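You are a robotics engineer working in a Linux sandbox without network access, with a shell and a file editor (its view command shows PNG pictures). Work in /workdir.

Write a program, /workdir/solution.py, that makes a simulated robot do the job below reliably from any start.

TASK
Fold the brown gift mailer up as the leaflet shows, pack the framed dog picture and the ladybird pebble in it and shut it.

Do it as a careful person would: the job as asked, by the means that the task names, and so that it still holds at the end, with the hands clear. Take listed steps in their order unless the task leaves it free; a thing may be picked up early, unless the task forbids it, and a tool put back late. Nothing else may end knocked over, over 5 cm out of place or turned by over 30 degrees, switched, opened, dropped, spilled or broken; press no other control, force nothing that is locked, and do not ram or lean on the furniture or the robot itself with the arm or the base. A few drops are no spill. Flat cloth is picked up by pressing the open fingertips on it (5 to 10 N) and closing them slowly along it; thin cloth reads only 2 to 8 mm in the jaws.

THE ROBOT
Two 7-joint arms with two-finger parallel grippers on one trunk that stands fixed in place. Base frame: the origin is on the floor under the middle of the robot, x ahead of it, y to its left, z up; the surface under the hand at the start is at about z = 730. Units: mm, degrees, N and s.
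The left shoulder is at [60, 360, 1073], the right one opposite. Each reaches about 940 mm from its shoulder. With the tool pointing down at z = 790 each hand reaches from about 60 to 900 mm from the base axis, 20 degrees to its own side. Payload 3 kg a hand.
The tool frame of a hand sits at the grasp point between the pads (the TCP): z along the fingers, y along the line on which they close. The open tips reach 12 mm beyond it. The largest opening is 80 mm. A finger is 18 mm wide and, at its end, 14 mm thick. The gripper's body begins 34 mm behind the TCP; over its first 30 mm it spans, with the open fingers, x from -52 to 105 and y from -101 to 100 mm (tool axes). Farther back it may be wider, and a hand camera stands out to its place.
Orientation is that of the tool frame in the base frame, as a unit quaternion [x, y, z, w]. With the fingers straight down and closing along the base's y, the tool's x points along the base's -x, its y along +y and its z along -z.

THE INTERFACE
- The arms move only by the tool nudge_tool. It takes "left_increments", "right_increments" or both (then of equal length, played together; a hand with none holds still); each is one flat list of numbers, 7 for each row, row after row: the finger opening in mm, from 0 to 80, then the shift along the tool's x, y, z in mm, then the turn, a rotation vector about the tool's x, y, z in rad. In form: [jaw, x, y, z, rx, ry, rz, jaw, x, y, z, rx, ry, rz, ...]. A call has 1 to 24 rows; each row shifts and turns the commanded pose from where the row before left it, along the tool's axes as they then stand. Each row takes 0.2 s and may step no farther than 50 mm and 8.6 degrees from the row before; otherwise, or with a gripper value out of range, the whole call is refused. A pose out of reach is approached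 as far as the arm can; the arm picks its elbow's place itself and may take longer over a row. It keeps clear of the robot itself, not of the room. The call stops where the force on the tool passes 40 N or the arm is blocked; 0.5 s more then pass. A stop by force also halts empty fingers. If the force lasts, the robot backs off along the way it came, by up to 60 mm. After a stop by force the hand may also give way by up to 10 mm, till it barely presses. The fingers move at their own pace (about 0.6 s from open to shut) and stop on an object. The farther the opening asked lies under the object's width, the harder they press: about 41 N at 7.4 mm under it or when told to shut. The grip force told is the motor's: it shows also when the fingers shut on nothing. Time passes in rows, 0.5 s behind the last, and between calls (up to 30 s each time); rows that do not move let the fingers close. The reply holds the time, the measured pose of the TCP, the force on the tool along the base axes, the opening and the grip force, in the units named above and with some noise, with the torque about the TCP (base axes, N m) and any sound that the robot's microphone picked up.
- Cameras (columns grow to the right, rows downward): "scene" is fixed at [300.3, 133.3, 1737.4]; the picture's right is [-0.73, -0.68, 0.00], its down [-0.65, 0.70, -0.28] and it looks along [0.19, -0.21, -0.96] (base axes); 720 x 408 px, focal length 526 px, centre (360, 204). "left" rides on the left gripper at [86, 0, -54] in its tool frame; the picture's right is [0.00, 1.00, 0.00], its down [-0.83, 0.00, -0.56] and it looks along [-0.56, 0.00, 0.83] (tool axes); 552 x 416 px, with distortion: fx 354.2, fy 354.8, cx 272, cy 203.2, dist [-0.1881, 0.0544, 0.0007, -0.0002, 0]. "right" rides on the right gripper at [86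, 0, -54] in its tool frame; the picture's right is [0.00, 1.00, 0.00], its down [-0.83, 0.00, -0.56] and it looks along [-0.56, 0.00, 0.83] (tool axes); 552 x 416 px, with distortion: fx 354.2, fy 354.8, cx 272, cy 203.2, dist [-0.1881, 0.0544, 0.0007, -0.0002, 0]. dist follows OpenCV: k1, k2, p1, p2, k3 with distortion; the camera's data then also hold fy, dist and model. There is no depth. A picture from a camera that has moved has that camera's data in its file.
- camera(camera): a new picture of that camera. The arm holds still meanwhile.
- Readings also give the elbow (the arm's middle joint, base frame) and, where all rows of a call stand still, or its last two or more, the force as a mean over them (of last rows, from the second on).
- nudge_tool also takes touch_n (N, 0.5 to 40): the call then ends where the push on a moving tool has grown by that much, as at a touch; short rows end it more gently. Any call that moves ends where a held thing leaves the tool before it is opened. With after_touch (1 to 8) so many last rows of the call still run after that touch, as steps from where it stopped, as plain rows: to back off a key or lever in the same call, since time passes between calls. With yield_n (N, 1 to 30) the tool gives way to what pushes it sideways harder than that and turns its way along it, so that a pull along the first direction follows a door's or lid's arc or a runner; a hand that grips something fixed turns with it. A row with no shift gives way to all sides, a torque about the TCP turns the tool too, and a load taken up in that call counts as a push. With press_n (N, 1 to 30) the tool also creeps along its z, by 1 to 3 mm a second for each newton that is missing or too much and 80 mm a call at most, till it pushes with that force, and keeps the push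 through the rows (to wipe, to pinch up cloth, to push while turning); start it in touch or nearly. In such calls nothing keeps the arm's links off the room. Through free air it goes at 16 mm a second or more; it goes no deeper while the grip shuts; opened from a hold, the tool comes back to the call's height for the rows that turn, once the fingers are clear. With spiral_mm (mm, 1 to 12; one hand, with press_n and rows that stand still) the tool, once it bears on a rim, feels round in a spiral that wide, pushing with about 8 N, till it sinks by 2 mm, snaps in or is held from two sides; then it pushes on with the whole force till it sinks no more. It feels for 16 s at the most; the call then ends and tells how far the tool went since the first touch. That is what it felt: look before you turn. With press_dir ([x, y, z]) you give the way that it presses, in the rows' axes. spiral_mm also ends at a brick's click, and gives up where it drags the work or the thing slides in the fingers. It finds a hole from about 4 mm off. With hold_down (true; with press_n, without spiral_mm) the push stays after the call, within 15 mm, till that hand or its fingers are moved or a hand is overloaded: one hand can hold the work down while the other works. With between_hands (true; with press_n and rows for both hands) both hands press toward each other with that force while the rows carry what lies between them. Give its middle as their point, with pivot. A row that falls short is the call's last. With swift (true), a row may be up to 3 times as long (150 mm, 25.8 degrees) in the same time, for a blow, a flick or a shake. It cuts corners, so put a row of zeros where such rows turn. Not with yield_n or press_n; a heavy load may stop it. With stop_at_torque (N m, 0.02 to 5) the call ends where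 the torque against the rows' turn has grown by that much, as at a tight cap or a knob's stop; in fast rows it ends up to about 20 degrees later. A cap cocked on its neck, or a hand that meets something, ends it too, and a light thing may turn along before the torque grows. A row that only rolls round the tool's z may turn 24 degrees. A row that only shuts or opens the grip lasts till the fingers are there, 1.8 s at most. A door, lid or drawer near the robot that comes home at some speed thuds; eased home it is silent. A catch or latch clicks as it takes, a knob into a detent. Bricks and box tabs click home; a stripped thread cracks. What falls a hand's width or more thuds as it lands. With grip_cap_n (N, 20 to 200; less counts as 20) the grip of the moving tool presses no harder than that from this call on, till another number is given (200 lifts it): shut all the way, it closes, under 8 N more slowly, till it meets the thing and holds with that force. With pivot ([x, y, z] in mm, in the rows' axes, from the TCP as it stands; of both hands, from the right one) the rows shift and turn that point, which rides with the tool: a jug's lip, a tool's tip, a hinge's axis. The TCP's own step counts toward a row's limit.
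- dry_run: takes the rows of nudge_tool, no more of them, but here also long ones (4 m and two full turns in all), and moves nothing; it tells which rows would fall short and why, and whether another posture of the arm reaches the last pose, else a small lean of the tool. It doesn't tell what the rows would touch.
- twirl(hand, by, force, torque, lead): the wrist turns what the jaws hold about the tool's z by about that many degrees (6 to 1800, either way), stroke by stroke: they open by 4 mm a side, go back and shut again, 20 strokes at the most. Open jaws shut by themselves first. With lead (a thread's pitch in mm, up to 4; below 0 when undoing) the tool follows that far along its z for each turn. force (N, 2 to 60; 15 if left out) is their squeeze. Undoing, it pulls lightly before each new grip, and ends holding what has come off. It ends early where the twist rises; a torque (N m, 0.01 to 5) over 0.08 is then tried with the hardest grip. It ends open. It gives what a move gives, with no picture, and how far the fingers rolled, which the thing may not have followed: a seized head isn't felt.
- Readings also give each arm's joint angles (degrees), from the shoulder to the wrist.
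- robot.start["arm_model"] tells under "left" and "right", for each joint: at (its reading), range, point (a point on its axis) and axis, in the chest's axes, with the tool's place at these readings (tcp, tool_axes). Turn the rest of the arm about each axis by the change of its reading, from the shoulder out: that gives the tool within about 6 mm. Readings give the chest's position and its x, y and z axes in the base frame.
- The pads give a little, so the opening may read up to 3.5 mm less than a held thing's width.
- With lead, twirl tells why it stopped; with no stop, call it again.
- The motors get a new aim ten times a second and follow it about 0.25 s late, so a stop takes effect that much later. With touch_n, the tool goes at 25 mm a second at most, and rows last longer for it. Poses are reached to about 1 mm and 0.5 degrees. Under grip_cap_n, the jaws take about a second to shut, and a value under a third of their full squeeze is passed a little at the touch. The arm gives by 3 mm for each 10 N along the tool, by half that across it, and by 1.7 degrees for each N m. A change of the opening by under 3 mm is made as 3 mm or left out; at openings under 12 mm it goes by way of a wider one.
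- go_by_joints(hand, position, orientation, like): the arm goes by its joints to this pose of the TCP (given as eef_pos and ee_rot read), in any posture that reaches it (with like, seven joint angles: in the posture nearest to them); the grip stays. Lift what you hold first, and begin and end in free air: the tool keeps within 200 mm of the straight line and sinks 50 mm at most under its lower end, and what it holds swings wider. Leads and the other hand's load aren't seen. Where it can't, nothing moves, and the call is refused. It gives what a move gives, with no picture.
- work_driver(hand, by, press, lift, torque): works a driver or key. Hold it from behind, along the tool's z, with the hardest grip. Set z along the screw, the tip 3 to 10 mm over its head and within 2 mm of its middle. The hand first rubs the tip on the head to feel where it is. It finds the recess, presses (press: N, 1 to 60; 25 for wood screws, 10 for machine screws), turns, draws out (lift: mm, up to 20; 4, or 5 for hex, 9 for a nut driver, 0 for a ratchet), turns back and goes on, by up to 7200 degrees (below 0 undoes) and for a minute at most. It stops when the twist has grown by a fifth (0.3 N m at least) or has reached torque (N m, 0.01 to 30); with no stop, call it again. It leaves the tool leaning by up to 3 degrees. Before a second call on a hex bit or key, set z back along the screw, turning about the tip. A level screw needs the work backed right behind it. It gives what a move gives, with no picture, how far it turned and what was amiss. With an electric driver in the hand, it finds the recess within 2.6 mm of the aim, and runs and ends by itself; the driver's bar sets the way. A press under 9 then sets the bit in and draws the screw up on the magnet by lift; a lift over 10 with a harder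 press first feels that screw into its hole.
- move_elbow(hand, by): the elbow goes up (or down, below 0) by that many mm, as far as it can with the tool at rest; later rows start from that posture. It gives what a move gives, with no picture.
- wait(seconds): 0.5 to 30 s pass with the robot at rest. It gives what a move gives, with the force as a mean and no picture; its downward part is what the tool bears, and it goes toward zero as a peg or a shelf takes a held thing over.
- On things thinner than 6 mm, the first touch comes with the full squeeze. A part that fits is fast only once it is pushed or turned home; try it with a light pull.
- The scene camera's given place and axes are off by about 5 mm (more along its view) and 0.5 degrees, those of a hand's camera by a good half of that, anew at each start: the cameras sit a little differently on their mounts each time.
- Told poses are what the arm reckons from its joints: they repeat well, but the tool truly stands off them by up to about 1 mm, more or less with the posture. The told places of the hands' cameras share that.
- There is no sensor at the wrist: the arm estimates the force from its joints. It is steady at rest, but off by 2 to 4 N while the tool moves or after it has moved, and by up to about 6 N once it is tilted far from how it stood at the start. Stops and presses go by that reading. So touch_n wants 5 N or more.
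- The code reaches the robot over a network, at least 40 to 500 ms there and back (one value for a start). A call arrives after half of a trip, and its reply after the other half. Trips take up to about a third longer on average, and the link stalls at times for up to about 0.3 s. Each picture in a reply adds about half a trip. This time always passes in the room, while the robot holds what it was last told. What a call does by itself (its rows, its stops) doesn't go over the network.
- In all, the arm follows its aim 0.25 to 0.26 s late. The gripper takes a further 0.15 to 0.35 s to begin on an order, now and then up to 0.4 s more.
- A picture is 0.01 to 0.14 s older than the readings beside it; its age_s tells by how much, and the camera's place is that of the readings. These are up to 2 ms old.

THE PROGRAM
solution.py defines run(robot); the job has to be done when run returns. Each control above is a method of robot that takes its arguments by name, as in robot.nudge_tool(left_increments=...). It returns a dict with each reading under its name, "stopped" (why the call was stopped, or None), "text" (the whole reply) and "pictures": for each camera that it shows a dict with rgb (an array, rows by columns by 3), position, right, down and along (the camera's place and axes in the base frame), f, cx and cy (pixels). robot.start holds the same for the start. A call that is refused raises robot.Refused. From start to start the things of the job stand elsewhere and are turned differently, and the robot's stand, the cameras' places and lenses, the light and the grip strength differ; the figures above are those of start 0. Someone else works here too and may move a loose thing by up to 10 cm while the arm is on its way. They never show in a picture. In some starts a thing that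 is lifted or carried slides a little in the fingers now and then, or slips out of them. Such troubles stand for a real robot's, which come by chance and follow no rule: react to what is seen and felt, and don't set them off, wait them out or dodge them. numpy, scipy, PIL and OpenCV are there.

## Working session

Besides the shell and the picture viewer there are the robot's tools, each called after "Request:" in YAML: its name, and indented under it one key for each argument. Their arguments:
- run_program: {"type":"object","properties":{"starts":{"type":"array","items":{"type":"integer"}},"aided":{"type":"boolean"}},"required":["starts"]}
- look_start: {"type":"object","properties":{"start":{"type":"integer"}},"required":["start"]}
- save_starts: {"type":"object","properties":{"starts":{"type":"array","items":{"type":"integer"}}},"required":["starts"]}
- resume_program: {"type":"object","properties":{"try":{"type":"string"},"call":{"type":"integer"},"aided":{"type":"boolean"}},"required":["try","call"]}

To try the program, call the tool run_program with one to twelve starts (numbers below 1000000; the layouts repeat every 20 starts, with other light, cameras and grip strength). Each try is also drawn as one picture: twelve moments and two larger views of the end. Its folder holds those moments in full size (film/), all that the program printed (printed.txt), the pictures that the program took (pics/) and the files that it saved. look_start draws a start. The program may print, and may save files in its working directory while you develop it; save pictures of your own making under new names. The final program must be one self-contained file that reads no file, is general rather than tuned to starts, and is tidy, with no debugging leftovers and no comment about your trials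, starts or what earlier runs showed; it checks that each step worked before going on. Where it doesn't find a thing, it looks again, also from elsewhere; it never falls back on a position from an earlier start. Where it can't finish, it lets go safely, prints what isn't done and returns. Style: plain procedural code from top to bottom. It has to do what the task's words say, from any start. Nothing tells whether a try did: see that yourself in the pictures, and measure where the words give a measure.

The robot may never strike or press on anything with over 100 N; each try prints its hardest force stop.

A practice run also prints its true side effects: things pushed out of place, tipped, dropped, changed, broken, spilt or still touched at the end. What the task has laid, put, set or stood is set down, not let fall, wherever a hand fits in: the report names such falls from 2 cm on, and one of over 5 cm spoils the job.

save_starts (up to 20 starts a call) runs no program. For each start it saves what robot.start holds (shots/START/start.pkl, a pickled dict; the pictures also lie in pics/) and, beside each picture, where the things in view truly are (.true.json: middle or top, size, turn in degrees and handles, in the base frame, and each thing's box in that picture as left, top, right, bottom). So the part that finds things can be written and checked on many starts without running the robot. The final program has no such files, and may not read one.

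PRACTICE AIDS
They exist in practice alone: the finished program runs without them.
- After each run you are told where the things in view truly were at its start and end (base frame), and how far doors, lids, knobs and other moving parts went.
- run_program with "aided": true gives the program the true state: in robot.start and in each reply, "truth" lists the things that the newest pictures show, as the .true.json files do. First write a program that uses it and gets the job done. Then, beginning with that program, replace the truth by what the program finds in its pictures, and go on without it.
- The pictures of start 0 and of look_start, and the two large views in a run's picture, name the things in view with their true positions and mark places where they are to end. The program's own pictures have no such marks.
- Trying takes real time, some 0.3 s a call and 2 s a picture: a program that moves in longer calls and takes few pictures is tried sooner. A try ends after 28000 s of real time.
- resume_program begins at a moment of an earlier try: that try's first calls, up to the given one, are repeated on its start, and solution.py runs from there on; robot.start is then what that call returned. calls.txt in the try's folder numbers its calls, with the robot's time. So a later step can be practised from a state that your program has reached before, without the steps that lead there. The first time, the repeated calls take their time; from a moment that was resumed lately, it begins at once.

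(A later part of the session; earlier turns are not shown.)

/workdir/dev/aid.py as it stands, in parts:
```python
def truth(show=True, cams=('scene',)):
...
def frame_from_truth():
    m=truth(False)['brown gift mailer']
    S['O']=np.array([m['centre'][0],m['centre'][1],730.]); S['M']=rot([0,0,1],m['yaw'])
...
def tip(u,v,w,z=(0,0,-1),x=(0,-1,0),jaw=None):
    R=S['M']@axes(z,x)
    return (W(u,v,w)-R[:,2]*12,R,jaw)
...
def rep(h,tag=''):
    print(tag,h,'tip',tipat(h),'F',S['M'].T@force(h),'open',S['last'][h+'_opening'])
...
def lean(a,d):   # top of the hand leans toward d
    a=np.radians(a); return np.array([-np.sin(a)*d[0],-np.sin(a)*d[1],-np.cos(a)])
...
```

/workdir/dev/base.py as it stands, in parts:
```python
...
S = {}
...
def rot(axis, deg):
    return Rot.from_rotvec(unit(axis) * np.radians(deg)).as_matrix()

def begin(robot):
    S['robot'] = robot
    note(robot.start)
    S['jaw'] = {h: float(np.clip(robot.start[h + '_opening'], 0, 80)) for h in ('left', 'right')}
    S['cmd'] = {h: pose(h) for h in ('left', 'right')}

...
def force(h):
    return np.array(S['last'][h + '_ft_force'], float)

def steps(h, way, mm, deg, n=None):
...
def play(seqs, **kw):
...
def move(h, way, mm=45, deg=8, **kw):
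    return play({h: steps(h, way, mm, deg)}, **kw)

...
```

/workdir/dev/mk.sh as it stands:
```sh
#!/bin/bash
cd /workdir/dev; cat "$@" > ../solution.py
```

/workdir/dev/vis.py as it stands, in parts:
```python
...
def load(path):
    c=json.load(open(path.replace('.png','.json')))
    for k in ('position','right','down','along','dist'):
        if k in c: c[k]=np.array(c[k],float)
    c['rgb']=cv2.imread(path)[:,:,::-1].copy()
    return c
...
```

Request:
run_program:
  starts: [17]
  aided: true

```text
start 17: the program ran to its end; ended at 55 s after 64 calls; force stops 0; side effects: gift box is still touched; picture: runs/010_start17/film.png
truly, at the start (base frame, mm): brown gift mailer middle [491.0, 106.0, 731.0], turned -144.0 degrees; framed dog picture middle [530.0, -228.0, 738.0], turned -3.0 degrees; brown gift mailer inside top [493.0, 103.0, 733.0], turned -144.0 degrees; ladybird pebble middle [577.0, 328.0, 740.0], turned -101.0 degrees; teal painting smock middle [749.0, -317.0, 754.0], its own corners (two of the hem, then the upper outer ends) [[762.0, -221.0, 735.0], [837.0, -403.0, 733.0], [774.0, -360.0, 738.0], [694.0, -322.0, 733.0]], the middle of its top edge [815.0, -293.0, 731.0], 20% lying open; brown gift mailer tuck flap middle [629.0, -85.0, 731.0], turned to -0.0 degrees (shut 90.0, open 0.0); brown gift mailer left front ear middle [528.0, 231.0, 731.0], turned to -0.0 degrees (shut 90.0, open 0.0); brown gift mailer front wall middle [444.0, 172.0, 731.0], turned to 0.0 degrees (shut 90.0, open 0.0); brown gift mailer left outer wall middle [583.0, 172.0, 731.0], turned to -0.0 degrees (shut 90.0, open 0.0); brown gift mailer right lid wing middle [509.0, -79.0, 731.0], turned to 0.0 degrees (shut 90.0, open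 0.0); brown gift mailer left wall top middle [609.0, 192.0, 731.0], turned to -0.0 degrees (shut 90.0, open 0.0); brown gift mailer lid middle [585.0, -24.0, 731.0], turned to -0.0 degrees (shut 90.0, open 0.0); mailer leaflet middle [846.0, 4.0, 863.0], turned -85.0 degrees; brown gift mailer left inner wall middle [635.0, 210.0, 731.0], turned to -0.0 degrees (shut 90.0, open 0.0); brown gift mailer right front ear middle [362.0, 111.0, 731.0], turned to -0.0 degrees (shut 90.0, open 0.0); brown gift mailer left back ear middle [621.0, 102.0, 731.0], turned to 0.0 degrees (shut 90.0, open 0.0)
truly, at the end (base frame, mm): brown gift mailer middle [507.0, 88.0, 732.0], turned -144.0 degrees; framed dog picture middle [530.0, -228.0, 738.0], turned -3.0 degrees; brown gift mailer inside top [510.0, 84.0, 733.0], turned -144.0 degrees; ladybird pebble middle [577.0, 328.0, 740.0], turned -101.0 degrees; brown gift mailer back wall middle [556.0, 22.0, 731.0], turned to -0.0 degrees (shut 90.0, open 0.0); brown gift mailer right outer wall middle [416.0, 20.0, 732.0], turned to 0.0 degrees (shut 90.0, open 0.0); brown gift mailer right back ear middle [472.0, -37.0, 732.0], turned to 0.0 degrees (shut 90.0, open 0.0); brown gift mailer front wall middle [460.0, 152.0, 732.0], turned to -0.0 degrees (shut 90.0, open 0.0); brown gift mailer right wall top middle [390.0, 1.0, 732.0], turned to 0.0 degrees (shut 90.0, open 0.0); brown gift mailer right front ear middle [378.0, 91.0, 732.0], turned to 0.0 degrees (shut 90.0, open 0.0); brown gift mailer lid middle [603.0, -42.0, 732.0], turned to 0.0 degrees (shut 90.0, open 0.0); brown gift mailer left back ear middle [637.0, 84.0, 732.0], turned to 0.0 degrees (shut 90.0, open 0.0); brown gift mailer left outer wall middle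 [598.0, 155.0, 732.0], turned to 0.0 degrees (shut 90.0, open 0.0); brown gift mailer right lid wing middle [527.0, -97.0, 732.0], turned to 0.0 degrees (shut 90.0, open 0.0); brown gift mailer right inner wall middle [364.0, -18.0, 732.0], turned to 0.0 degrees (shut 90.0, open 0.0); brown gift mailer left front ear middle [543.0, 212.0, 732.0], turned to 0.0 degrees (shut 90.0, open 0.0)
truly, parts that move: brown gift mailer tuck flap turns from 90 (shut) to 0 (open) degrees: -0 at the start, -0 to -0 on the way, -0 at the end; brown gift mailer left front ear turns from 90 (shut) to 0 (open) degrees: -0 at the start, -0 to -0 on the way, 0 at the end; brown gift mailer front wall turns from 90 (shut) to 0 (open) degrees: 0 at the start, 0 to 1.9 on the way, -0 at the end; brown gift mailer left outer wall turns from 90 (shut) to 0 (open) degrees: -0 at the start, -0 to -0 on the way, 0 at the end; brown gift mailer right lid wing turns from 90 (shut) to 0 (open) degrees: 0 at the start, 0 to 0 on the way, 0 at the end; brown gift mailer left wall top turns from 90 (shut) to 0 (open) degrees: -0 at the start, -0 to -0 on the way, -0 at the end; brown gift mailer lid turns from 90 (shut) to 0 (open) degrees: -0 at the start, -0 to 0.2 on the way, 0 at the end; brown gift mailer left inner wall turns from 90 (shut) to 0 (open) degrees: -0 at the start, -0 to -0 on the way, -0 at the end

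STOP stopped in row 7 (left hand): the force on the tool changed by as much as w
w touch 0.02103905333663647
('outer', 2, 3, array([ 0.5,  0.4, -0.4])) left tip [  30.  -162.3    2.6] F [ 0.8 -3.4  0.5] open 79.6
 left tip [  30.  -162.    12.3] F [ 0.4 -2.7 -1.5] open 79.6
  T ([492.0, 104.0, 734.0], -144.0, 3) {'back wall': 3.0, 'front wall': 0.7}
 left tip [  29.5 -159.5   21.8] F [-0.2 -4.2 -1.6] open 79.6
  T ([493.0, 103.0, 737.0], -144.0, 6) {'back wall': 5.9, 'front wall': 1.9}
 right tip [27.3 46.8  8.2] F [-1.7  7.4  5.9] open 60.1
STOP stopped in row 6 (left hand): the force on the tool changed by as much as w
w touch 0.6240597454244892
('outer', 2, 5, array([1., 0., 0.])) left tip [  29.6 -159.7    2.6] F [ 0.8 -0.2  0.7] open 79.9
 left tip [  29.8 -158.5   12.2] F [ 0.4 -0.6 -2.1] open 79.9
  T ([496.0, 101.0, 734.0], -144.0, 3) {'back wall': 2.8, 'front wall': 0.8}
 left tip [  29.4 -156.1   22.6] F [ 0.2 -0.5 -0.5] open 79.9
  T ([495.0, 101.0, 731.0], -144.0, 0) {'front wall': 0.9}
 right tip [28.1 43.3  8.5] F [-1.5  3.8  3.6] open 60.1
STOP stopped in row 6 (left hand): the force on the tool changed by as much as w
w touch 0.19456100776829288
('outer', 8, 4, array([ 0.9, -0.1, -1. ])) left tip [  29.7 -160.1    8.3] F [ 1.8 -3.5  3.3] open 79.6
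 left tip [  30.1 -158.4   18.1] F [ 1.3  0.3 -1.6] open 79.9
  T ([499.0, 97.0, 732.0], -144.0, 0) {}
 left tip [  29.6 -155.8   28.3] F [ 1.2  0.5 -1.9] open 79.9
  T ([499.0, 97.0, 732.0], -144.0, 0) {}
 right tip [29.  37.8  8.6] F [-1.9  3.6  3.3] open 60.1
STOP stopped in row 7 (left hand): the force on the tool changed by as much as w
w touch 0.43878189615722185
('outer', 15, 4, array([ 0.9,  0.4, -0.7])) left tip [  29.8 -159.2   14.8] F [ 1.2  0.3 -0.7] open 79.9
 left tip [  29.4 -158.    24.6] F [ 1.8  1.1 -0.2] open 79.9
  T ([502.0, 94.0, 732.0], -144.0, 0) {}
 left tip [  29.9 -155.6   34.5] F [ 0.8  0.1 -0.7] open 79.9
  T ([502.0, 94.0, 732.0], -144.0, 0) {}
 right tip [29.  32.9  8.6] F [-2.6  2.2  3.1] open 60.1
STOP stopped in row 6 (left hand): the force on the tool changed by as much as w
w touch 0.9249466295973718
('outer', 2, 8, array([ 1. , -0.6, -1.1])) left tip [  30.4 -155.9    2.6] F [ 0.2 -0.2 -0.2] open 79.9
 left tip [  30.4 -155.4   13.2] F [ 0.5  0.3 -0.7] open 79.9
  T ([507.0, 88.0, 732.0], -144.0, 0) {}
 left tip [  30.5 -152.6   23. ] F [ 0.8  0.4 -0.2] open 79.9
  T ([507.0, 88.0, 732.0], -144.0, 0) {}
 right tip [29.6 28.7  8.6] F [-2.2  3.1  3.9] open 60.1
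```

```bash
cd /workdir/dev && cat > e5.py <<'EOF'
def run(robot):
    begin(robot)
    frame_from_truth()
    XF=(0,-1,0); XR=(1,0,0); XL=(-1,0,0)
    zt=lean(30,(0,1))
    H,P='right','left'
    play({H:steps(H,[tip(30,5,80,z=zt,x=XF,jaw=60)],45,8),P:steps(P,[tip(30,-175,100,x=XR,jaw=80)],45,8)})
    U=30
    def fin(v,w,tilt,jaw,off):
        z=lean(tilt,(0,1)); y=np.array([0,np.cos(np.radians(tilt)),-np.sin(np.radians(tilt))])
        return tip(*(np.array([U,v,w])+y*off),z=z,x=XR,jaw=jaw)
    move(H,[tip(30,5,14,z=zt,x=XF)])
    move(H,[tip(30,5,-1,z=zt,x=XF)],mm=2); rep(H)
    for face,tilt,val in (('outer',2,3),('outer',2,4),('outer',8,4),('outer',15,4),('outer',2,6)):
        frame_from_truth()
        jaw,off=(80,-54)
        w0=0.7
        move(P,[fin(-120,20,tilt,jaw,off),fin(-120,5,tilt,jaw,off)],mm=10)
        move(P,[fin(-120,w0+1,tilt,jaw,off),fin(-113,w0+.5,tilt,jaw,off)],mm=2); f0=force(P)
        move(P,[fin(-110.5+val,w0,tilt,jaw,off)],mm=2); rep(P,(face,tilt,val,S['M'].T@f0))
        for angs in ([3,6,10],[15,20]):
            way=[fin(-110.5+val+59*(1-np.cos(t)),w0+59*np.sin(t),tilt,jaw,off) for t in np.radians(angs)]
            move(P,way,mm=6)
            rep(P); truth(cams=('scene',P))
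        rep(H)
        move(P,[fin(-125,22,tilt,jaw,off)])
EOF
./mk.sh base.py aid.py e5.py
```

```text
(no output)
```

Request:
run_program:
  starts: [17]
  aided: true

```text
start 17: the program ran to its end; ended at 47 s after 59 calls; force stops 0; side effects: gift box is still touched; picture: runs/011_start17/film.png
truly, at the start (base frame, mm): brown gift mailer middle [491.0, 106.0, 731.0], turned -144.0 degrees; framed dog picture middle [530.0, -228.0, 738.0], turned -3.0 degrees; brown gift mailer inside top [493.0, 103.0, 733.0], turned -144.0 degrees; ladybird pebble middle [577.0, 328.0, 740.0], turned -101.0 degrees; teal painting smock middle [749.0, -317.0, 754.0], its own corners (two of the hem, then the upper outer ends) [[762.0, -221.0, 735.0], [837.0, -403.0, 733.0], [774.0, -360.0, 738.0], [694.0, -322.0, 733.0]], the middle of its top edge [815.0, -293.0, 731.0], 20% lying open; brown gift mailer tuck flap middle [629.0, -85.0, 731.0], turned to -0.0 degrees (shut 90.0, open 0.0); brown gift mailer left front ear middle [528.0, 231.0, 731.0], turned to -0.0 degrees (shut 90.0, open 0.0); brown gift mailer front wall middle [444.0, 172.0, 731.0], turned to 0.0 degrees (shut 90.0, open 0.0); brown gift mailer left outer wall middle [583.0, 172.0, 731.0], turned to -0.0 degrees (shut 90.0, open 0.0); brown gift mailer right lid wing middle [509.0, -79.0, 731.0], turned to 0.0 degrees (shut 90.0, open 0.0); brown gift mailer left wall top middle [609.0, 192.0, 731.0], turned to -0.0 degrees (shut 90.0, open 0.0); brown gift mailer lid middle [585.0, -24.0, 731.0], turned to -0.0 degrees (shut 90.0, open 0.0); mailer leaflet middle [846.0, 4.0, 863.0], turned -85.0 degrees; brown gift mailer left inner wall middle [635.0, 210.0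, 731.0], turned to -0.0 degrees (shut 90.0, open 0.0); brown gift mailer right front ear middle [362.0, 111.0, 731.0], turned to -0.0 degrees (shut 90.0, open 0.0); brown gift mailer left back ear middle [621.0, 102.0, 731.0], turned to 0.0 degrees (shut 90.0, open 0.0)
truly, at the end (base frame, mm): brown gift mailer middle [495.0, 105.0, 731.0], turned -144.0 degrees; framed dog picture middle [530.0, -228.0, 738.0], turned -3.0 degrees; brown gift mailer inside top [498.0, 102.0, 733.0], turned -144.0 degrees; brown gift mailer back wall middle [543.0, 39.0, 732.0], turned to 0.0 degrees (shut 90.0, open 0.0); brown gift mailer right outer wall middle [403.0, 39.0, 732.0], turned to 0.0 degrees (shut 90.0, open 0.0); brown gift mailer front wall middle [448.0, 170.0, 735.0], turned to 6.0 degrees (shut 90.0, open 0.0); brown gift mailer right back ear middle [458.0, -19.0, 732.0], turned to 0.0 degrees (shut 90.0, open 0.0); brown gift mailer right front ear middle [366.0, 110.0, 734.0], turned to 0.0 degrees (shut 90.0, open 0.0); brown gift mailer right wall top middle [377.0, 20.0, 732.0], turned to -0.0 degrees (shut 90.0, open 0.0); brown gift mailer left outer wall middle [587.0, 171.0, 732.0], turned to 0.2 degrees (shut 90.0, open 0.0); brown gift mailer right inner wall middle [351.0, 1.0, 732.0], turned to -0.0 degrees (shut 90.0, open 0.0); brown gift mailer left back ear middle [625.0, 100.0, 732.0], turned to 0.0 degrees (shut 90.0, open 0.0); brown gift mailer lid middle [589.0, -25.0, 732.0], turned to -0.0 degrees (shut 90.0, open 0.0); brown gift mailer left front ear middle [532.0, 229.0, 734.0], turned to -0.0 degrees (shut 90.0, open 0.0); brown gift mailer right lid wing middle [513.0, -80.0, 732.0], turned to -0.0 degrees (shut 90.0, open 0.0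); brown gift mailer left lid wing middle [665.0, 29.0, 732.0], turned to 0.1 degrees (shut 90.0, open 0.0)
truly, parts that move: brown gift mailer tuck flap turns from 90 (shut) to 0 (open) degrees: -0 at the start, -0 to -0 on the way, -0 at the end; brown gift mailer left front ear turns from 90 (shut) to 0 (open) degrees: -0 at the start, -0 to -0 on the way, -0 at the end; brown gift mailer front wall turns from 90 (shut) to 0 (open) degrees: 0 at the start, 0 to 23.8 on the way, 6 at the end; brown gift mailer left outer wall turns from 90 (shut) to 0 (open) degrees: -0 at the start, -0 to 0.2 on the way, 0.2 at the end; brown gift mailer right lid wing turns from 90 (shut) to 0 (open) degrees: 0 at the start, 0 to 0 on the way, -0 at the end; brown gift mailer left wall top turns from 90 (shut) to 0 (open) degrees: -0 at the start, -0 to -0 on the way, -0 at the end; brown gift mailer lid turns from 90 (shut) to 0 (open) degrees: -0 at the start, -0 to -0 on the way, -0 at the end; brown gift mailer left inner wall turns from 90 (shut) to 0 (open) degrees: -0 at the start, -0 to -0 on the way, -0 at the end
 right tip [29.7  5.5  7.4] F [ 7.3  2.4 20.6] open 59.8
('outer', 2, 3, array([ 0.2, -0.6, -0.9])) left tip [  30.  -163.6    2.8] F [ 0.2 -6.1  1.2] open 79.2
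 left tip [  29.9 -162.7   11.4] F [ 0.4 -5.1 -2.7] open 79.2
  T ([492.0, 106.0, 731.0], -144.0, 0) {'front wall': 8.1}
 left tip [  29.6 -160.4   20.7] F [ 0.5 -5.4 -3.1] open 79.2
  T ([492.0, 106.0, 731.0], -144.0, 0) {'front wall': 17.1}
 right tip [28.7  6.   7.5] F [ 4.8  3.  19.6] open 59.8
('outer', 2, 4, array([ 1.2, -0.5, -0.7])) left tip [  30.6 -163.4    2.7] F [-0.1 -9.2  1.7] open 78.8
 left tip [  30.6 -161.3   11.3] F [-0.5 -6.8 -1.1] open 79.2
  T ([493.0, 106.0, 731.0], -144.0, 0) {'front wall': 8.6}
 left tip [  30.6 -159.4   20.5] F [ 0.3 -5.9 -3. ] open 79.2
  T ([493.0, 106.0, 731.0], -144.0, 0) {'front wall': 17.9}
 right tip [29.1  6.   7.4] F [ 3.8  3.2 19.3] open 59.8
('outer', 8, 4, array([-0.2, -0.6, -1.4])) left tip [  30.5 -163.     8. ] F [ -0.1 -10.5  -1.7] open 79.6
 left tip [  30.8 -162.5   15.6] F [ 0.6 -8.1 -6.6] open 79.9
  T ([494.0, 105.0, 731.0], -144.0, 0) {'front wall': 4.8}
 left tip [  30.6 -160.4   25.3] F [ 1.3 -9.1 -8.6] open 79.9
  T ([494.0, 105.0, 731.0], -144.0, 0) {'front wall': 4.8}
 right tip [29.   7.3  7.9] F [-2.1 10.4 17.8] open 60.1
('outer', 15, 4, array([  0.6, -16. ,   2.2])) left tip [  31.  -163.3   14. ] F [ -0.9 -21.1   2.8] open 79.9
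 left tip [  31.6 -165.    20.5] F [ -1.4 -19.5  -6.8] open 79.9
  T ([497.0, 102.0, 731.0], -144.0, 0) {'front wall': 4.8}
 left tip [  31.1 -164.3   27.9] F [  0.1 -22.7  -9.5] open 79.9
  T ([498.0, 101.0, 731.0], -144.0, 0) {'front wall': 4.8}
 right tip [27.6 12.   8.5] F [ 1.1 22.3 15.8] open 60.1
('outer', 2, 6, array([ 0.9, -0. ,  0.1])) left tip [  30.2 -162.7    2.7] F [  1.1 -11.9   3.7] open 78.5
 left tip [  30.3 -160.    11.7] F [ 0.2 -7.7 -2.3] open 78.8
  T ([495.0, 105.0, 731.0], -144.0, 0) {'front wall': 13.1}
 left tip [  30.3 -157.4   21.8] F [ 0.2 -6.9 -1.7] open 79.2
  T ([495.0, 105.0, 731.0], -144.0, 0) {'front wall': 23.8}
 right tip [30.2  6.   7.5] F [-2.2  7.9 17.2] open 60.1
```

```bash
cd /workdir/dev && cat > e5.py <<'EOF'
def run(robot):
    begin(robot)
    frame_from_truth()
    XB=(0,1,0); XR=(1,0,0); XL=(-1,0,0)
    zt=lean(25,(0,1))
    H,P='right','left'
    move(H,[tip(30,60,200,x=XR,jaw=60),tip(30,15,100,x=XB)])
    play({H:steps(H,[tip(30,15,80,z=zt,x=XB,jaw=60)],45,8),P:steps(P,[tip(30,-175,100,x=XR,jaw=0)],45,8)})
    U=30
    def fin(v,w,tilt):
        z=lean(tilt,(0,1)); y=np.array([0,np.cos(np.radians(tilt)),-np.sin(np.radians(tilt))])
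        return tip(*(np.array([U,v,w])-y*14),z=z,x=XR,jaw=0)
    move(H,[tip(30,15,14,z=zt,x=XB)])
    move(H,[tip(30,15,-1,z=zt,x=XB)],mm=2); rep(H)
    w0=0.7; val=4
    move(P,[fin(-120,20,2),fin(-120,5,2)],mm=10)
    move(P,[fin(-120,w0+1,2),fin(-113,w0+.5,2),fin(-110.5+val,w0,2)],mm=2); rep(P)
    move(P,[fin(-110.5+val+59*(1-np.cos(t)),w0+59*np.sin(t),2) for t in np.radians([3,6,10,15,20])],mm=6); rep(P)
    def at(a):
        t=np.radians(a); ln=np.clip((a-20)*0.6,0,38)
        dep=np.clip((a-20)*.4,0,12)
        if a+ln<90:
            z=lean(ln,(0,-1))
            c=np.array([0,-51.5-59*np.cos(t)-1.5*np.sin(t),1.5+59*np.sin(t)-1.5*np.cos(t)])+z*dep
        else:
            r=59-dep
            c=np.array([0,-51.5-r*np.cos(t)-1.5*np.sin(t),1.5+r*np.sin(t)-1.5*np.cos(t)])
        return fin(c[1],c[2],-ln)
    prev=25
    for a in (60,90,110,130,150):
        move(P,[at(b) for b in range(prev,a+1,5)],mm=8); rep(P,a); truth()
        lo=max(25,a-85)
        move(P,[at(b) for b in range(a,lo-1,-5)],mm=12); rep(P,lo); truth(); prev=lo
    robot.wait(seconds=20); truth()
EOF
./mk.sh base.py aid.py e5.py
```

```text
(no output)
```

Request:
run_program:
  starts: [17]
  aided: true

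```text
start 17: the program crashed; ended at 37 s after 27 calls; force stops 0; side effects: gift box is still touched; picture: runs/012_start17/film.png
truly, at the start (base frame, mm): brown gift mailer middle [491.0, 106.0, 731.0], turned -144.0 degrees; framed dog picture middle [530.0, -228.0, 738.0], turned -3.0 degrees; brown gift mailer inside top [493.0, 103.0, 733.0], turned -144.0 degrees; ladybird pebble middle [577.0, 328.0, 740.0], turned -101.0 degrees; teal painting smock middle [749.0, -317.0, 754.0], its own corners (two of the hem, then the upper outer ends) [[762.0, -221.0, 735.0], [837.0, -403.0, 733.0], [774.0, -360.0, 738.0], [694.0, -322.0, 733.0]], the middle of its top edge [815.0, -293.0, 731.0], 20% lying open; brown gift mailer tuck flap middle [629.0, -85.0, 731.0], turned to -0.0 degrees (shut 90.0, open 0.0); brown gift mailer left front ear middle [528.0, 231.0, 731.0], turned to -0.0 degrees (shut 90.0, open 0.0); brown gift mailer front wall middle [444.0, 172.0, 731.0], turned to 0.0 degrees (shut 90.0, open 0.0); brown gift mailer left outer wall middle [583.0, 172.0, 731.0], turned to -0.0 degrees (shut 90.0, open 0.0); brown gift mailer right lid wing middle [509.0, -79.0, 731.0], turned to 0.0 degrees (shut 90.0, open 0.0); brown gift mailer left wall top middle [609.0, 192.0, 731.0], turned to -0.0 degrees (shut 90.0, open 0.0); brown gift mailer lid middle [585.0, -24.0, 731.0], turned to -0.0 degrees (shut 90.0, open 0.0); mailer leaflet middle [846.0, 4.0, 863.0], turned -85.0 degrees; brown gift mailer left inner wall middle [635.0, 210.0, 731.0], turned to -0.0 degrees (shut 90.0, open 0.0); brown gift mailer right front ear middle [362.0, 111.0, 731.0], turned to -0.0 degrees (shut 90.0, open 0.0); brown gift mailer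 left back ear middle [621.0, 102.0, 731.0], turned to 0.0 degrees (shut 90.0, open 0.0)
truly, at the end (base frame, mm): brown gift mailer middle [492.0, 106.0, 731.0], turned -144.0 degrees; framed dog picture middle [530.0, -228.0, 738.0], turned -3.0 degrees; brown gift mailer inside top [494.0, 103.0, 733.0], turned -144.0 degrees; ladybird pebble middle [577.0, 328.0, 740.0], turned -101.0 degrees; brown gift mailer front wall middle [445.0, 171.0, 733.0], turned to 2.4 degrees (shut 90.0, open 0.0); brown gift mailer back wall middle [540.0, 40.0, 731.0], turned to 0.0 degrees (shut 90.0, open 0.0); brown gift mailer right front ear middle [362.0, 111.0, 733.0], turned to 0.0 degrees (shut 90.0, open 0.0); brown gift mailer right outer wall middle [401.0, 40.0, 732.0], turned to 0.0 degrees (shut 90.0, open 0.0); brown gift mailer right back ear middle [456.0, -18.0, 732.0], turned to 0.0 degrees (shut 90.0, open 0.0); brown gift mailer right wall top middle [374.0, 21.0, 732.0], turned to -0.0 degrees (shut 90.0, open 0.0); brown gift mailer left front ear middle [528.0, 231.0, 733.0], turned to -0.0 degrees (shut 90.0, open 0.0); brown gift mailer lid middle [586.0, -24.0, 732.0], turned to -0.0 degrees (shut 90.0, open 0.0); brown gift mailer left outer wall middle [584.0, 172.0, 731.0], turned to 0.0 degrees (shut 90.0, open 0.0); brown gift mailer left back ear middle [622.0, 102.0, 732.0], turned to 0.0 degrees (shut 90.0, open 0.0); brown gift mailer right inner wall middle [348.0, 2.0, 732.0], turned to -0.0 degrees (shut 90.0, open 0.0); brown gift mailer right lid wing middle [511.0, -79.0, 732.0], turned to -0.0 degrees (shut 90.0, open 0.0)
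truly, parts that move: brown gift mailer tuck flap turns from 90 (shut) to 0 (open) degrees: -0 at the start, -0 to -0 on the way, -0 at the end; brown gift mailer left front ear turns from 90 (shut) to 0 (open) degrees: -0 at the start, -0 to -0 on the way, -0 at the end; brown gift mailer front wall turns from 90 (shut) to 0 (open) degrees: 0 at the start, 0 to 18.5 on the way, 2.4 at the end; brown gift mailer left outer wall turns from 90 (shut) to 0 (open) degrees: -0 at the start, -0 to -0 on the way, 0 at the end; brown gift mailer right lid wing turns from 90 (shut) to 0 (open) degrees: 0 at the start, 0 to 0 on the way, -0 at the end; brown gift mailer left wall top turns from 90 (shut) to 0 (open) degrees: -0 at the start, -0 to -0 on the way, -0 at the end; brown gift mailer lid turns from 90 (shut) to 0 (open) degrees: -0 at the start, -0 to -0 on the way, -0 at the end; brown gift mailer left inner wall turns from 90 (shut) to 0 (open) degrees: -0 at the start, -0 to -0 on the way, -0 at the end
16.5 158.  779.7] [396.1 185.5 764.3] [' row 1 (row 1: joint 6 at its end (1 is at the shoulder); short by 7.0 mm and 4.0 degrees)']
25 left tip [ 29.7 -79.9  39.3] F [-1.  -1.  -0.4] open 0.0
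  T ([492.0, 106.0, 731.0], -144.0, 0) {'front wall': 2.4}
SHORT left [415.  159.7 778.9] [434.3 133.1 777. ] ['ow 15 (row 15: joint 6 at its end (1 is at the shoulder); short by 3.0 mm and 3.0 degrees)']
110 left tip [ 29.9 -82.2  38.5] F [ 0.2 -1.1  0.1] open 0.0
  T ([492.0, 106.0, 731.0], -144.0, 0) {'front wall': 2.4}
SHORT left [416.  158.4 779.4] [396.1 185.5 764.3] [' row 1 (row 1: joint 6 at its end (1 is at the shoulder); short by 9.0 mm and 3.0 degrees)']
25 left tip [ 29.9 -80.5  39. ] F [-0.5 -1.7 -0.3] open 0.0
  T ([492.0, 106.0, 731.0], -144.0, 0) {'front wall': 2.4}
SHORT left [416.  159.1 780.1] [438.7 127.  773.8] ['ow 15 (row 15: joint 6 at its end (1 is at the shoulder); short by 4.0 mm and 3.0 degrees)']
SHORT left [418.2 157.3 780.5] [442.7 121.4 769.3] ['row 1 (row 1: joint 6 at its end (1 is at the shoulder); short by 41.0 mm and 8.0 degrees)']
130 left tip [ 28.8 -78.3  40.1] F [ 0.2 -0.8 -0.3] open 0.0
  T ([492.0, 106.0, 731.0], -144.0, 0) {'front wall': 2.4}
SHORT left [420.5 154.4 780.4] [403.1 176.  770.5] [' row 1 (row 1: joint 6 at its end (1 is at the shoulder); short by 9.0 mm and 2.0 degrees)']
45 left tip [ 28.7 -74.5  40.1] F [-0.8 -1.1  0.1] open 0.0
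  T ([492.0, 106.0, 731.0], -144.0, 0) {'front wall': 2.4}
SHORT left [415.7 159.6 778.7] [447.8 114.5 760.5] ['ow 10 (row 10: joint 6 at its end (1 is at the shoulder); short by 3.0 mm and 3.0 degrees)']
Traceback (most recent call last):
  File "solution.py", line 159, in run
    move(P,[at(b) for b in range(prev,a+1,5)],mm=8); rep(P,a); truth()
    ~~~~^^^^^^^^^^^^^^^^^^^^^^^^^^^^^^^^^^^^^^^^^^^
  File "solution.py", line 83, in move
    return play({h: steps(h, way, mm, deg)}, **kw)
  File "solution.py", line 67, in play
    r = note(S['robot'].nudge_tool(**args, **kw))
             ~~~~~~~~~~~~~~~~~~~~~^^^^^^^^^^^^^^
Refused: row 1 steps farther than a row can; nothing moved
```

```bash
cd /workdir/dev && cat > kin.py <<'EOF'
"""Offline arm kinematics, hand and mailer geometry."""
import numpy as np, pickle
from scipy.spatial.transform import Rotation as Rot
AM=pickle.load(open('/workdir/shots/0/start.pkl','rb'))['arm_model']
CH=np.array([0,0,1073.2])
A={h:{k:np.array(v,float) for k,v in AM[h].items()} for h in AM}
def _r(a,t):
    K=np.array([[0,-a[2],a[1]],[a[2],0,-a[0]],[-a[1],a[0],0]]); return np.eye(3)+np.sin(t)*K+(1-np.cos(t))*K@K
for h in A: A[h]['axis']/=np.linalg.norm(A[h]['axis'],axis=1)[:,None]
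def fk(h,q):
    m=A[h]; R=np.eye(3); t=CH.copy(); pts=[]; axs=[]
    for i in range(7):
        p=R@m['point'][i]+t; a=R@m['axis'][i]; pts.append(p); axs.append(a)
        Ri=_r(a,np.radians(q[i]-m['at'][i])); t=Ri@(t-p)+p; R=Ri@R
    return R@m['tcp']+t, R@m['tool_axes'].T, np.array(pts), np.array(axs)
def ik(h,q,p,R,it=30):
    q=np.array(q,float); lo,hi=A[h]['range'].T
    for k in range(it):
        pc,Rc,pts,axs=fk(h,q)
        e=np.r_[(p-pc)/300,Rot.from_matrix(R@Rc.T).as_rotvec()]
        if np.linalg.norm(e)<2e-4: break
        J=np.vstack([np.cross(axs,pc-pts).T/300,axs.T])
        w=np.ones(7)
        for _ in range(3):
            Jw=J*w; dq=w*(Jw.T@np.linalg.solve(Jw@Jw.T+1e-4*np.eye(6),e))
            qn=q+np.degrees(dq); bad=((qn<lo)|(qn>hi))&(w>0)
            if not bad.any(): break
            w[bad]=0
        s=min(1,0.3/max(1e-9,np.abs(dq).max()))
        q=np.clip(q+np.degrees(dq)*s,lo,hi)
    return q,np.linalg.norm(e)
def margin(h,q):
    lo,hi=A[h]['range'].T; m=np.minimum(q-lo,hi-q); return m.min(),int(m.argmin())+1
def seg(a,b,n): return a+(b-a)*np.linspace(0,1,n)[:,None]
def arm_spheres(h,q):
    p,R,pts,axs=fk(h,q)
    z=R[:,2]
    P=[seg(pts[0],pts[3],6),seg(pts[3],pts[4],9),seg(pts[4],p-207*z,3),seg(p-260*z,p-130*z,4)]
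    r=[70,62,58,47]
    return np.vstack(P),np.concatenate([[x]*len(y) for x,y in zip(r,P)])
def hand_boxes(jaw):
    j=jaw/2
    B=[((0,0,-52),(23,102,17)),((0,0,-88),(28,101,22)),((-41,0,-63),(11,18,19)),((92,0,-66),(17,15,17)),((57,0,-84),(30,6,12)),((0,0,-180),(43,43,75))]
    for s in (1,-1):
        B+=[((0,s*(j+7),3),(9,7,9)),((0,s*(j+12),-11),(10,8,5)),((0,s*(j+17),-25),(10.5,9.5,10))]
    return np.array([b[0] for b in B],float),np.array([b[1] for b in B],float)
NAMES=['body','body','block','camera','rod','wrist','tip+','fing+','fing+','tip-','fing-','fing-']
def hand_dist(P,p,R,jaw):
    c,s=hand_boxes(jaw); Q=(P-p)@R
    d=np.abs(Q[:,None,:]-c)-s
    D=np.linalg.norm(np.maximum(d,0),axis=2)+np.minimum(d.max(2),0)
    k=5; rr=np.hypot(Q[:,0],Q[:,1])-44; zz=np.abs(Q[:,2]+180)-75
    D[:,k]=np.hypot(np.maximum(rr,0),np.maximum(zz,0))+np.minimum(np.maximum(rr,zz),0)
    return D
def hand_points(p,R,jaw):
    c,s=hand_boxes(jaw); out=[]
    for k,(ci,si) in enumerate(zip(c,s)):
        if k==5:
            t=np.linspace(0,6.28,17); out.append(np.array([[44*np.cos(a),44*np.sin(a),z] for a in t for z in (-110,-140,-180,-220)])); continue
        g=np.stack(np.meshgrid(*[np.linspace(-x,x,max(2,int(x/7)+1)) for x in si]),-1).reshape(-1,3)
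        out.append(ci+g[(np.abs(g)>=si-1e-6).sum(1)>=1])
    return p+np.vstack(out)@R.T
def arms_gap(qs,jaws):
    F={h:fk(h,qs[h]) for h in qs}; SP={h:arm_spheres(h,qs[h]) for h in qs}
    a,b=SP['left'],SP['right']
    g=(np.linalg.norm(a[0][:,None]-b[0],axis=2)-a[1][:,None]-b[1]).min()
    for h,o in (('left','right'),('right','left')):
        g=min(g,(hand_dist(SP[o][0],F[h][0],F[h][1],jaws[h]).min(1)-SP[o][1]).min())
    gh=hand_dist(hand_points(F['left'][0],F['left'][1],jaws['left']),F['right'][0],F['right'][1],jaws['right']).min()
    return g,gh
def track(h,q,p,R):
    p0,R0=fk(h,q)[:2]; rv=Rot.from_matrix(R0.T@R).as_rotvec()
    n=int(max(np.linalg.norm(p-p0)/45,np.linalg.norm(rv)/0.14))+1
    for i in range(1,n+1): q,e=ik(h,q,p0+(p-p0)*i/n,R0@Rot.from_rotvec(rv*i/n).as_matrix())
    return q,e
EOF
python3 -c "
from kin import *
exec(open('base.py').read()); exec(open('aid.py').read())
for h,q in (('left',[30.5, -0.2, -2.5, 134.4, 80.1, 47.9, -121.7]),('right',[115.1, 41.8, -88.4, 125.0, 48.2, 63.6, 91.1])): print(fk(h,q)[0])
print(track('left',A['left']['at'],np.array([454.4,-11.8,745.2]),Rot.from_quat([0.732,0.681,0,0]).as_matrix()))
S['O']=np.array([491,106,730.]); S['M']=rot([0,0,1],-144)
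q=A['left']['at']
for ln in (0,10,20,30):
    p,R,_=tip(30,-90,40,z=lean(ln,(0,-1)),x=(1,0,0)); q,e=track('left',q,p,R); print(ln,q,e)
"
head -12 /workdir/runs/012_start17/printed.txt | cut -c1-200
```

```text
[ 501.1   19.8 1027. ]
[500.4 -62.5 979.9]
(array([ 25.5,  36.2,  15. , 124.8, -24.4,  21.7, -33.6]), np.float64(6.1471037601967235e-06))
0 [ 23.   16.7   4.6 153.2  -7.5  10.2  70.9] 4.9258705158525716e-05
10 [ 11.   18.4  14.8 158.1  -3.2  -4.7  63.9] 0.00013763518594855876
20 [ -1.7  23.5  23.  161.4  -7.5 -19.8  61.7] 0.0001106159691446651
30 [-27.6  31.1  45.2 164.4   1.1 -27.4  43.6] 0.06511503560651835
 right tip [29.6 15.   6.7] F [ 4.3  3.  21.3] open 59.8
 left tip [  30.1 -122.8    1.1] F [-0.2 -8.4  2. ] open 0.0
 left tip [  30.  -119.5   20.2] F [-0.6 -5.  -3.6] open 0.0
60 left tip [ 30.1 -89.9  36.1] F [-0.6 -0.1 -1.4] open 0.0
  T ([492.0, 106.0, 731.0], -144.0, 0) {'front wall': 2.4}
25 left tip [  30.  -119.5   23.3] F [0.5 0.2 0.3] open 0.0
  T ([492.0, 106.0, 731.0], -144.0, 0) {'front wall': 2.4}
SHORT left [415.5 158.6 779.6] [424.7 146.1 779.3] ['ow 12 (row 12: joint 6 at its end (1 is at the shoulder); short by 3.0 mm and 3.0 degrees)']
90 left tip [ 30.2 -81.   39.2] F [-0.9 -0.7 -0.4] open 0.0
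  T ([492.0, 106.0, 731.0], -144.0, 0) {'front wall': 2.4}
SHORT left [416.5 158.  779.7] [396.1 185.5 764.3] [' row 1 (row 1: joint 6 at its end (1 is at the shoulder); short by 7.0 mm and 4.0 degrees)']
25 left tip [ 29.7 -79.9  39.3] F [-1.  -1.  -0.4] open 0.0
```

```bash
cd /workdir/dev && python3 - <<'EOF'
s=open('e5.py').read()
i=s.index("    def at(a):")
s=s[:i]+'''    def at(a):
        t=np.radians(a); ln=np.clip((a-20)*0.8,0,15)
        dep=np.clip((a-40)*.5,0,12); val=np.interp(a,[20,40,55],[4,3,0])
        if a+ln<90:
            z=lean(ln,(0,-1))
            c=np.array([0,-51.5-59*np.cos(t)-1.0*np.sin(t)+val,1.0+59*np.sin(t)-1.0*np.cos(t)])+z*dep
        else:
            r=59-dep
            c=np.array([0,-51.5-r*np.cos(t)-1.5*np.sin(t),1.5+r*np.sin(t)-1.5*np.cos(t)])
        return fin(c[1],c[2],-ln)
    prev=25
    for a,wt in ((70,0),(90,0),(90,15),(110,0),(125,0),(125,15),(140,0)):
        move(P,[at(b) for b in range(prev,a+1,5)],mm=8); rep(P,(a,wt))
        if wt: robot.wait(seconds=wt)
        truth()
        lo=max(55,a-75)
        move(P,[at(b) for b in range(a,lo-1,-5)],mm=12)
        p,R=S['cmd'][P]
        if a>70: move(P,[(p+S['M']@[0,-30,0],R)])
        truth(); prev=lo
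        if a>70: move(P,[(p+S['M']@[0,-30,-15],R),(p,R)],mm=8)
    robot.wait(seconds=20); truth()
'''
open('e5.py','w').write(s)
EOF
./mk.sh base.py aid.py e5.py
```

```text
(no output)
```

Request:
run_program:
  starts: [17]
  aided: true

```text
start 17: the program ran to its end; ended at 124 s after 52 calls; force stops 2, the hardest at 40 N; side effects: gift box is still touched; picture: runs/013_start17/film.png
truly, at the start (base frame, mm): brown gift mailer middle [491.0, 106.0, 731.0], turned -144.0 degrees; framed dog picture middle [530.0, -228.0, 738.0], turned -3.0 degrees; brown gift mailer inside top [493.0, 103.0, 733.0], turned -144.0 degrees; ladybird pebble middle [577.0, 328.0, 740.0], turned -101.0 degrees; teal painting smock middle [749.0, -317.0, 754.0], its own corners (two of the hem, then the upper outer ends) [[762.0, -221.0, 735.0], [837.0, -403.0, 733.0], [774.0, -360.0, 738.0], [694.0, -322.0, 733.0]], the middle of its top edge [815.0, -293.0, 731.0], 20% lying open; brown gift mailer tuck flap middle [629.0, -85.0, 731.0], turned to -0.0 degrees (shut 90.0, open 0.0); brown gift mailer left front ear middle [528.0, 231.0, 731.0], turned to -0.0 degrees (shut 90.0, open 0.0); brown gift mailer front wall middle [444.0, 172.0, 731.0], turned to 0.0 degrees (shut 90.0, open 0.0); brown gift mailer left outer wall middle [583.0, 172.0, 731.0], turned to -0.0 degrees (shut 90.0, open 0.0); brown gift mailer right lid wing middle [509.0, -79.0, 731.0], turned to 0.0 degrees (shut 90.0, open 0.0); brown gift mailer left wall top middle [609.0, 192.0, 731.0], turned to -0.0 degrees (shut 90.0, open 0.0); brown gift mailer lid middle [585.0, -24.0, 731.0], turned to -0.0 degrees (shut 90.0, open 0.0); mailer leaflet middle [846.0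, 4.0, 863.0], turned -85.0 degrees; brown gift mailer left inner wall middle [635.0, 210.0, 731.0], turned to -0.0 degrees (shut 90.0, open 0.0); brown gift mailer right front ear middle [362.0, 111.0, 731.0], turned to -0.0 degrees (shut 90.0, open 0.0); brown gift mailer left back ear middle [621.0, 102.0, 731.0], turned to 0.0 degrees (shut 90.0, open 0.0)
truly, at the end (base frame, mm): brown gift mailer middle [498.0, 102.0, 731.0], turned -145.0 degrees; framed dog picture middle [530.0, -228.0, 738.0], turned -3.0 degrees; brown gift mailer inside top [500.0, 99.0, 733.0], turned -145.0 degrees; ladybird pebble middle [577.0, 328.0, 740.0], turned -101.0 degrees; brown gift mailer front wall middle [452.0, 167.0, 736.0], turned to 9.7 degrees (shut 90.0, open 0.0); brown gift mailer back wall middle [545.0, 36.0, 731.0], turned to 0.0 degrees (shut 90.0, open 0.0); brown gift mailer right outer wall middle [406.0, 36.0, 732.0], turned to 0.0 degrees (shut 90.0, open 0.0); brown gift mailer right front ear middle [369.0, 107.0, 736.0], turned to 0.0 degrees (shut 90.0, open 0.0); brown gift mailer right back ear middle [461.0, -22.0, 732.0], turned to 0.1 degrees (shut 90.0, open 0.0); brown gift mailer right wall top middle [379.0, 17.0, 732.0], turned to -0.0 degrees (shut 90.0, open 0.0); brown gift mailer lid middle [591.0, -29.0, 732.0], turned to -0.0 degrees (shut 90.0, open 0.0); brown gift mailer left back ear middle [628.0, 96.0, 732.0], turned to 0.0 degrees (shut 90.0, open 0.0); brown gift mailer left outer wall middle [590.0, 167.0, 732.0], turned to 0.1 degrees (shut 90.0, open 0.0); brown gift mailer left front ear middle [536.0, 226.0, 736.0], turned to -0.0 degrees (shut 90.0, open 0.0); brown gift mailer right inner wall middle [353.0, -1.0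, 732.0], turned to -0.0 degrees (shut 90.0, open 0.0); brown gift mailer right lid wing middle [515.0, -83.0, 732.0], turned to 0.0 degrees (shut 90.0, open 0.0)
truly, parts that move: brown gift mailer tuck flap turns from 90 (shut) to 0 (open) degrees: -0 at the start, -0 to -0 on the way, -0 at the end; brown gift mailer left front ear turns from 90 (shut) to 0 (open) degrees: -0 at the start, -0 to -0 on the way, -0 at the end; brown gift mailer front wall turns from 90 (shut) to 0 (open) degrees: 0 at the start, 0 to 18.5 on the way, 9.7 at the end; brown gift mailer left outer wall turns from 90 (shut) to 0 (open) degrees: -0 at the start, -0 to 0.1 on the way, 0.1 at the end; brown gift mailer right lid wing turns from 90 (shut) to 0 (open) degrees: 0 at the start, 0 to 0 on the way, 0 at the end; brown gift mailer left wall top turns from 90 (shut) to 0 (open) degrees: -0 at the start, -0 to -0 on the way, -0 at the end; brown gift mailer lid turns from 90 (shut) to 0 (open) degrees: -0 at the start, -0 to -0 on the way, -0 at the end; brown gift mailer left inner wall turns from 90 (shut) to 0 (open) degrees: -0 at the start, -0 to -0 on the way, -0 at the end
 right tip [29.6 15.   6.7] F [ 4.3  3.  21.3] open 59.8
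 left tip [  30.1 -122.8    1.1] F [-0.2 -8.4  2. ] open 0.0
 left tip [  30.  -119.5   20.2] F [-0.6 -4.7 -3.5] open 0.0
(70, 0) left tip [ 30.3 -82.7  40.9] F [-0.4  0.2 -0.7] open 0.0
  T ([493.0, 106.0, 731.0], -144.0, 0) {'front wall': 9.7}
  T ([493.0, 106.0, 731.0], -144.0, 0) {'front wall': 9.7}
(90, 0) left tip [ 30.  -66.2  45.3] F [ 0.2 -0.3 -0.2] open 0.0
  T ([493.0, 106.0, 731.0], -144.0, 0) {'front wall': 9.7}
  T ([493.0, 106.0, 731.0], -144.0, 0) {'front wall': 9.7}
(90, 15) left tip [ 29.6 -66.   45.3] F [-0.3 -0.6 -0.1] open 0.0
  T ([493.0, 106.0, 731.0], -144.0, 0) {'front wall': 9.7}
  T ([493.0, 106.0, 731.0], -144.0, 0) {'front wall': 9.7}
(110, 0) left tip [ 29.6 -50.8  46.3] F [ 0.7 -9.1  9. ] open 0.0
  T ([493.0, 106.0, 731.0], -144.0, 0) {'front wall': 9.7}
  T ([493.0, 106.0, 731.0], -144.0, 0) {'front wall': 9.7}
(125, 0) left tip [ 29.7 -41.2  45.3] F [  3.  -18.3  18.2] open 0.0
  T ([494.0, 105.0, 731.0], -145.0, 0) {'front wall': 9.7}
  T ([494.0, 105.0, 731.0], -145.0, 0) {'front wall': 9.7}
(125, 15) left tip [ 29.5 -40.8  45.3] F [  2.1 -19.2  17. ] open 0.0
  T ([495.0, 104.0, 731.0], -145.0, 0) {'front wall': 9.7}
  T ([495.0, 104.0, 731.0], -145.0, 0) {'front wall': 9.7}
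STOP stopped in row 15 (left hand): the force on the tool passed its limit at 40
(140, 0) left tip [ 29.8 -46.5  46.1] F [-0.3 -0.1  0.4] open 9.4
  T ([495.0, 105.0, 731.0], -145.0, 0) {'front wall': 9.7}
STOP stopped in row 3 (left hand): the force on the tool passed its limit at 40 
  T ([498.0, 102.0, 731.0], -145.0, 0) {'front wall': 9.7}
  T ([498.0, 102.0, 731.0], -145.0, 0) {'front wall': 9.7}
```

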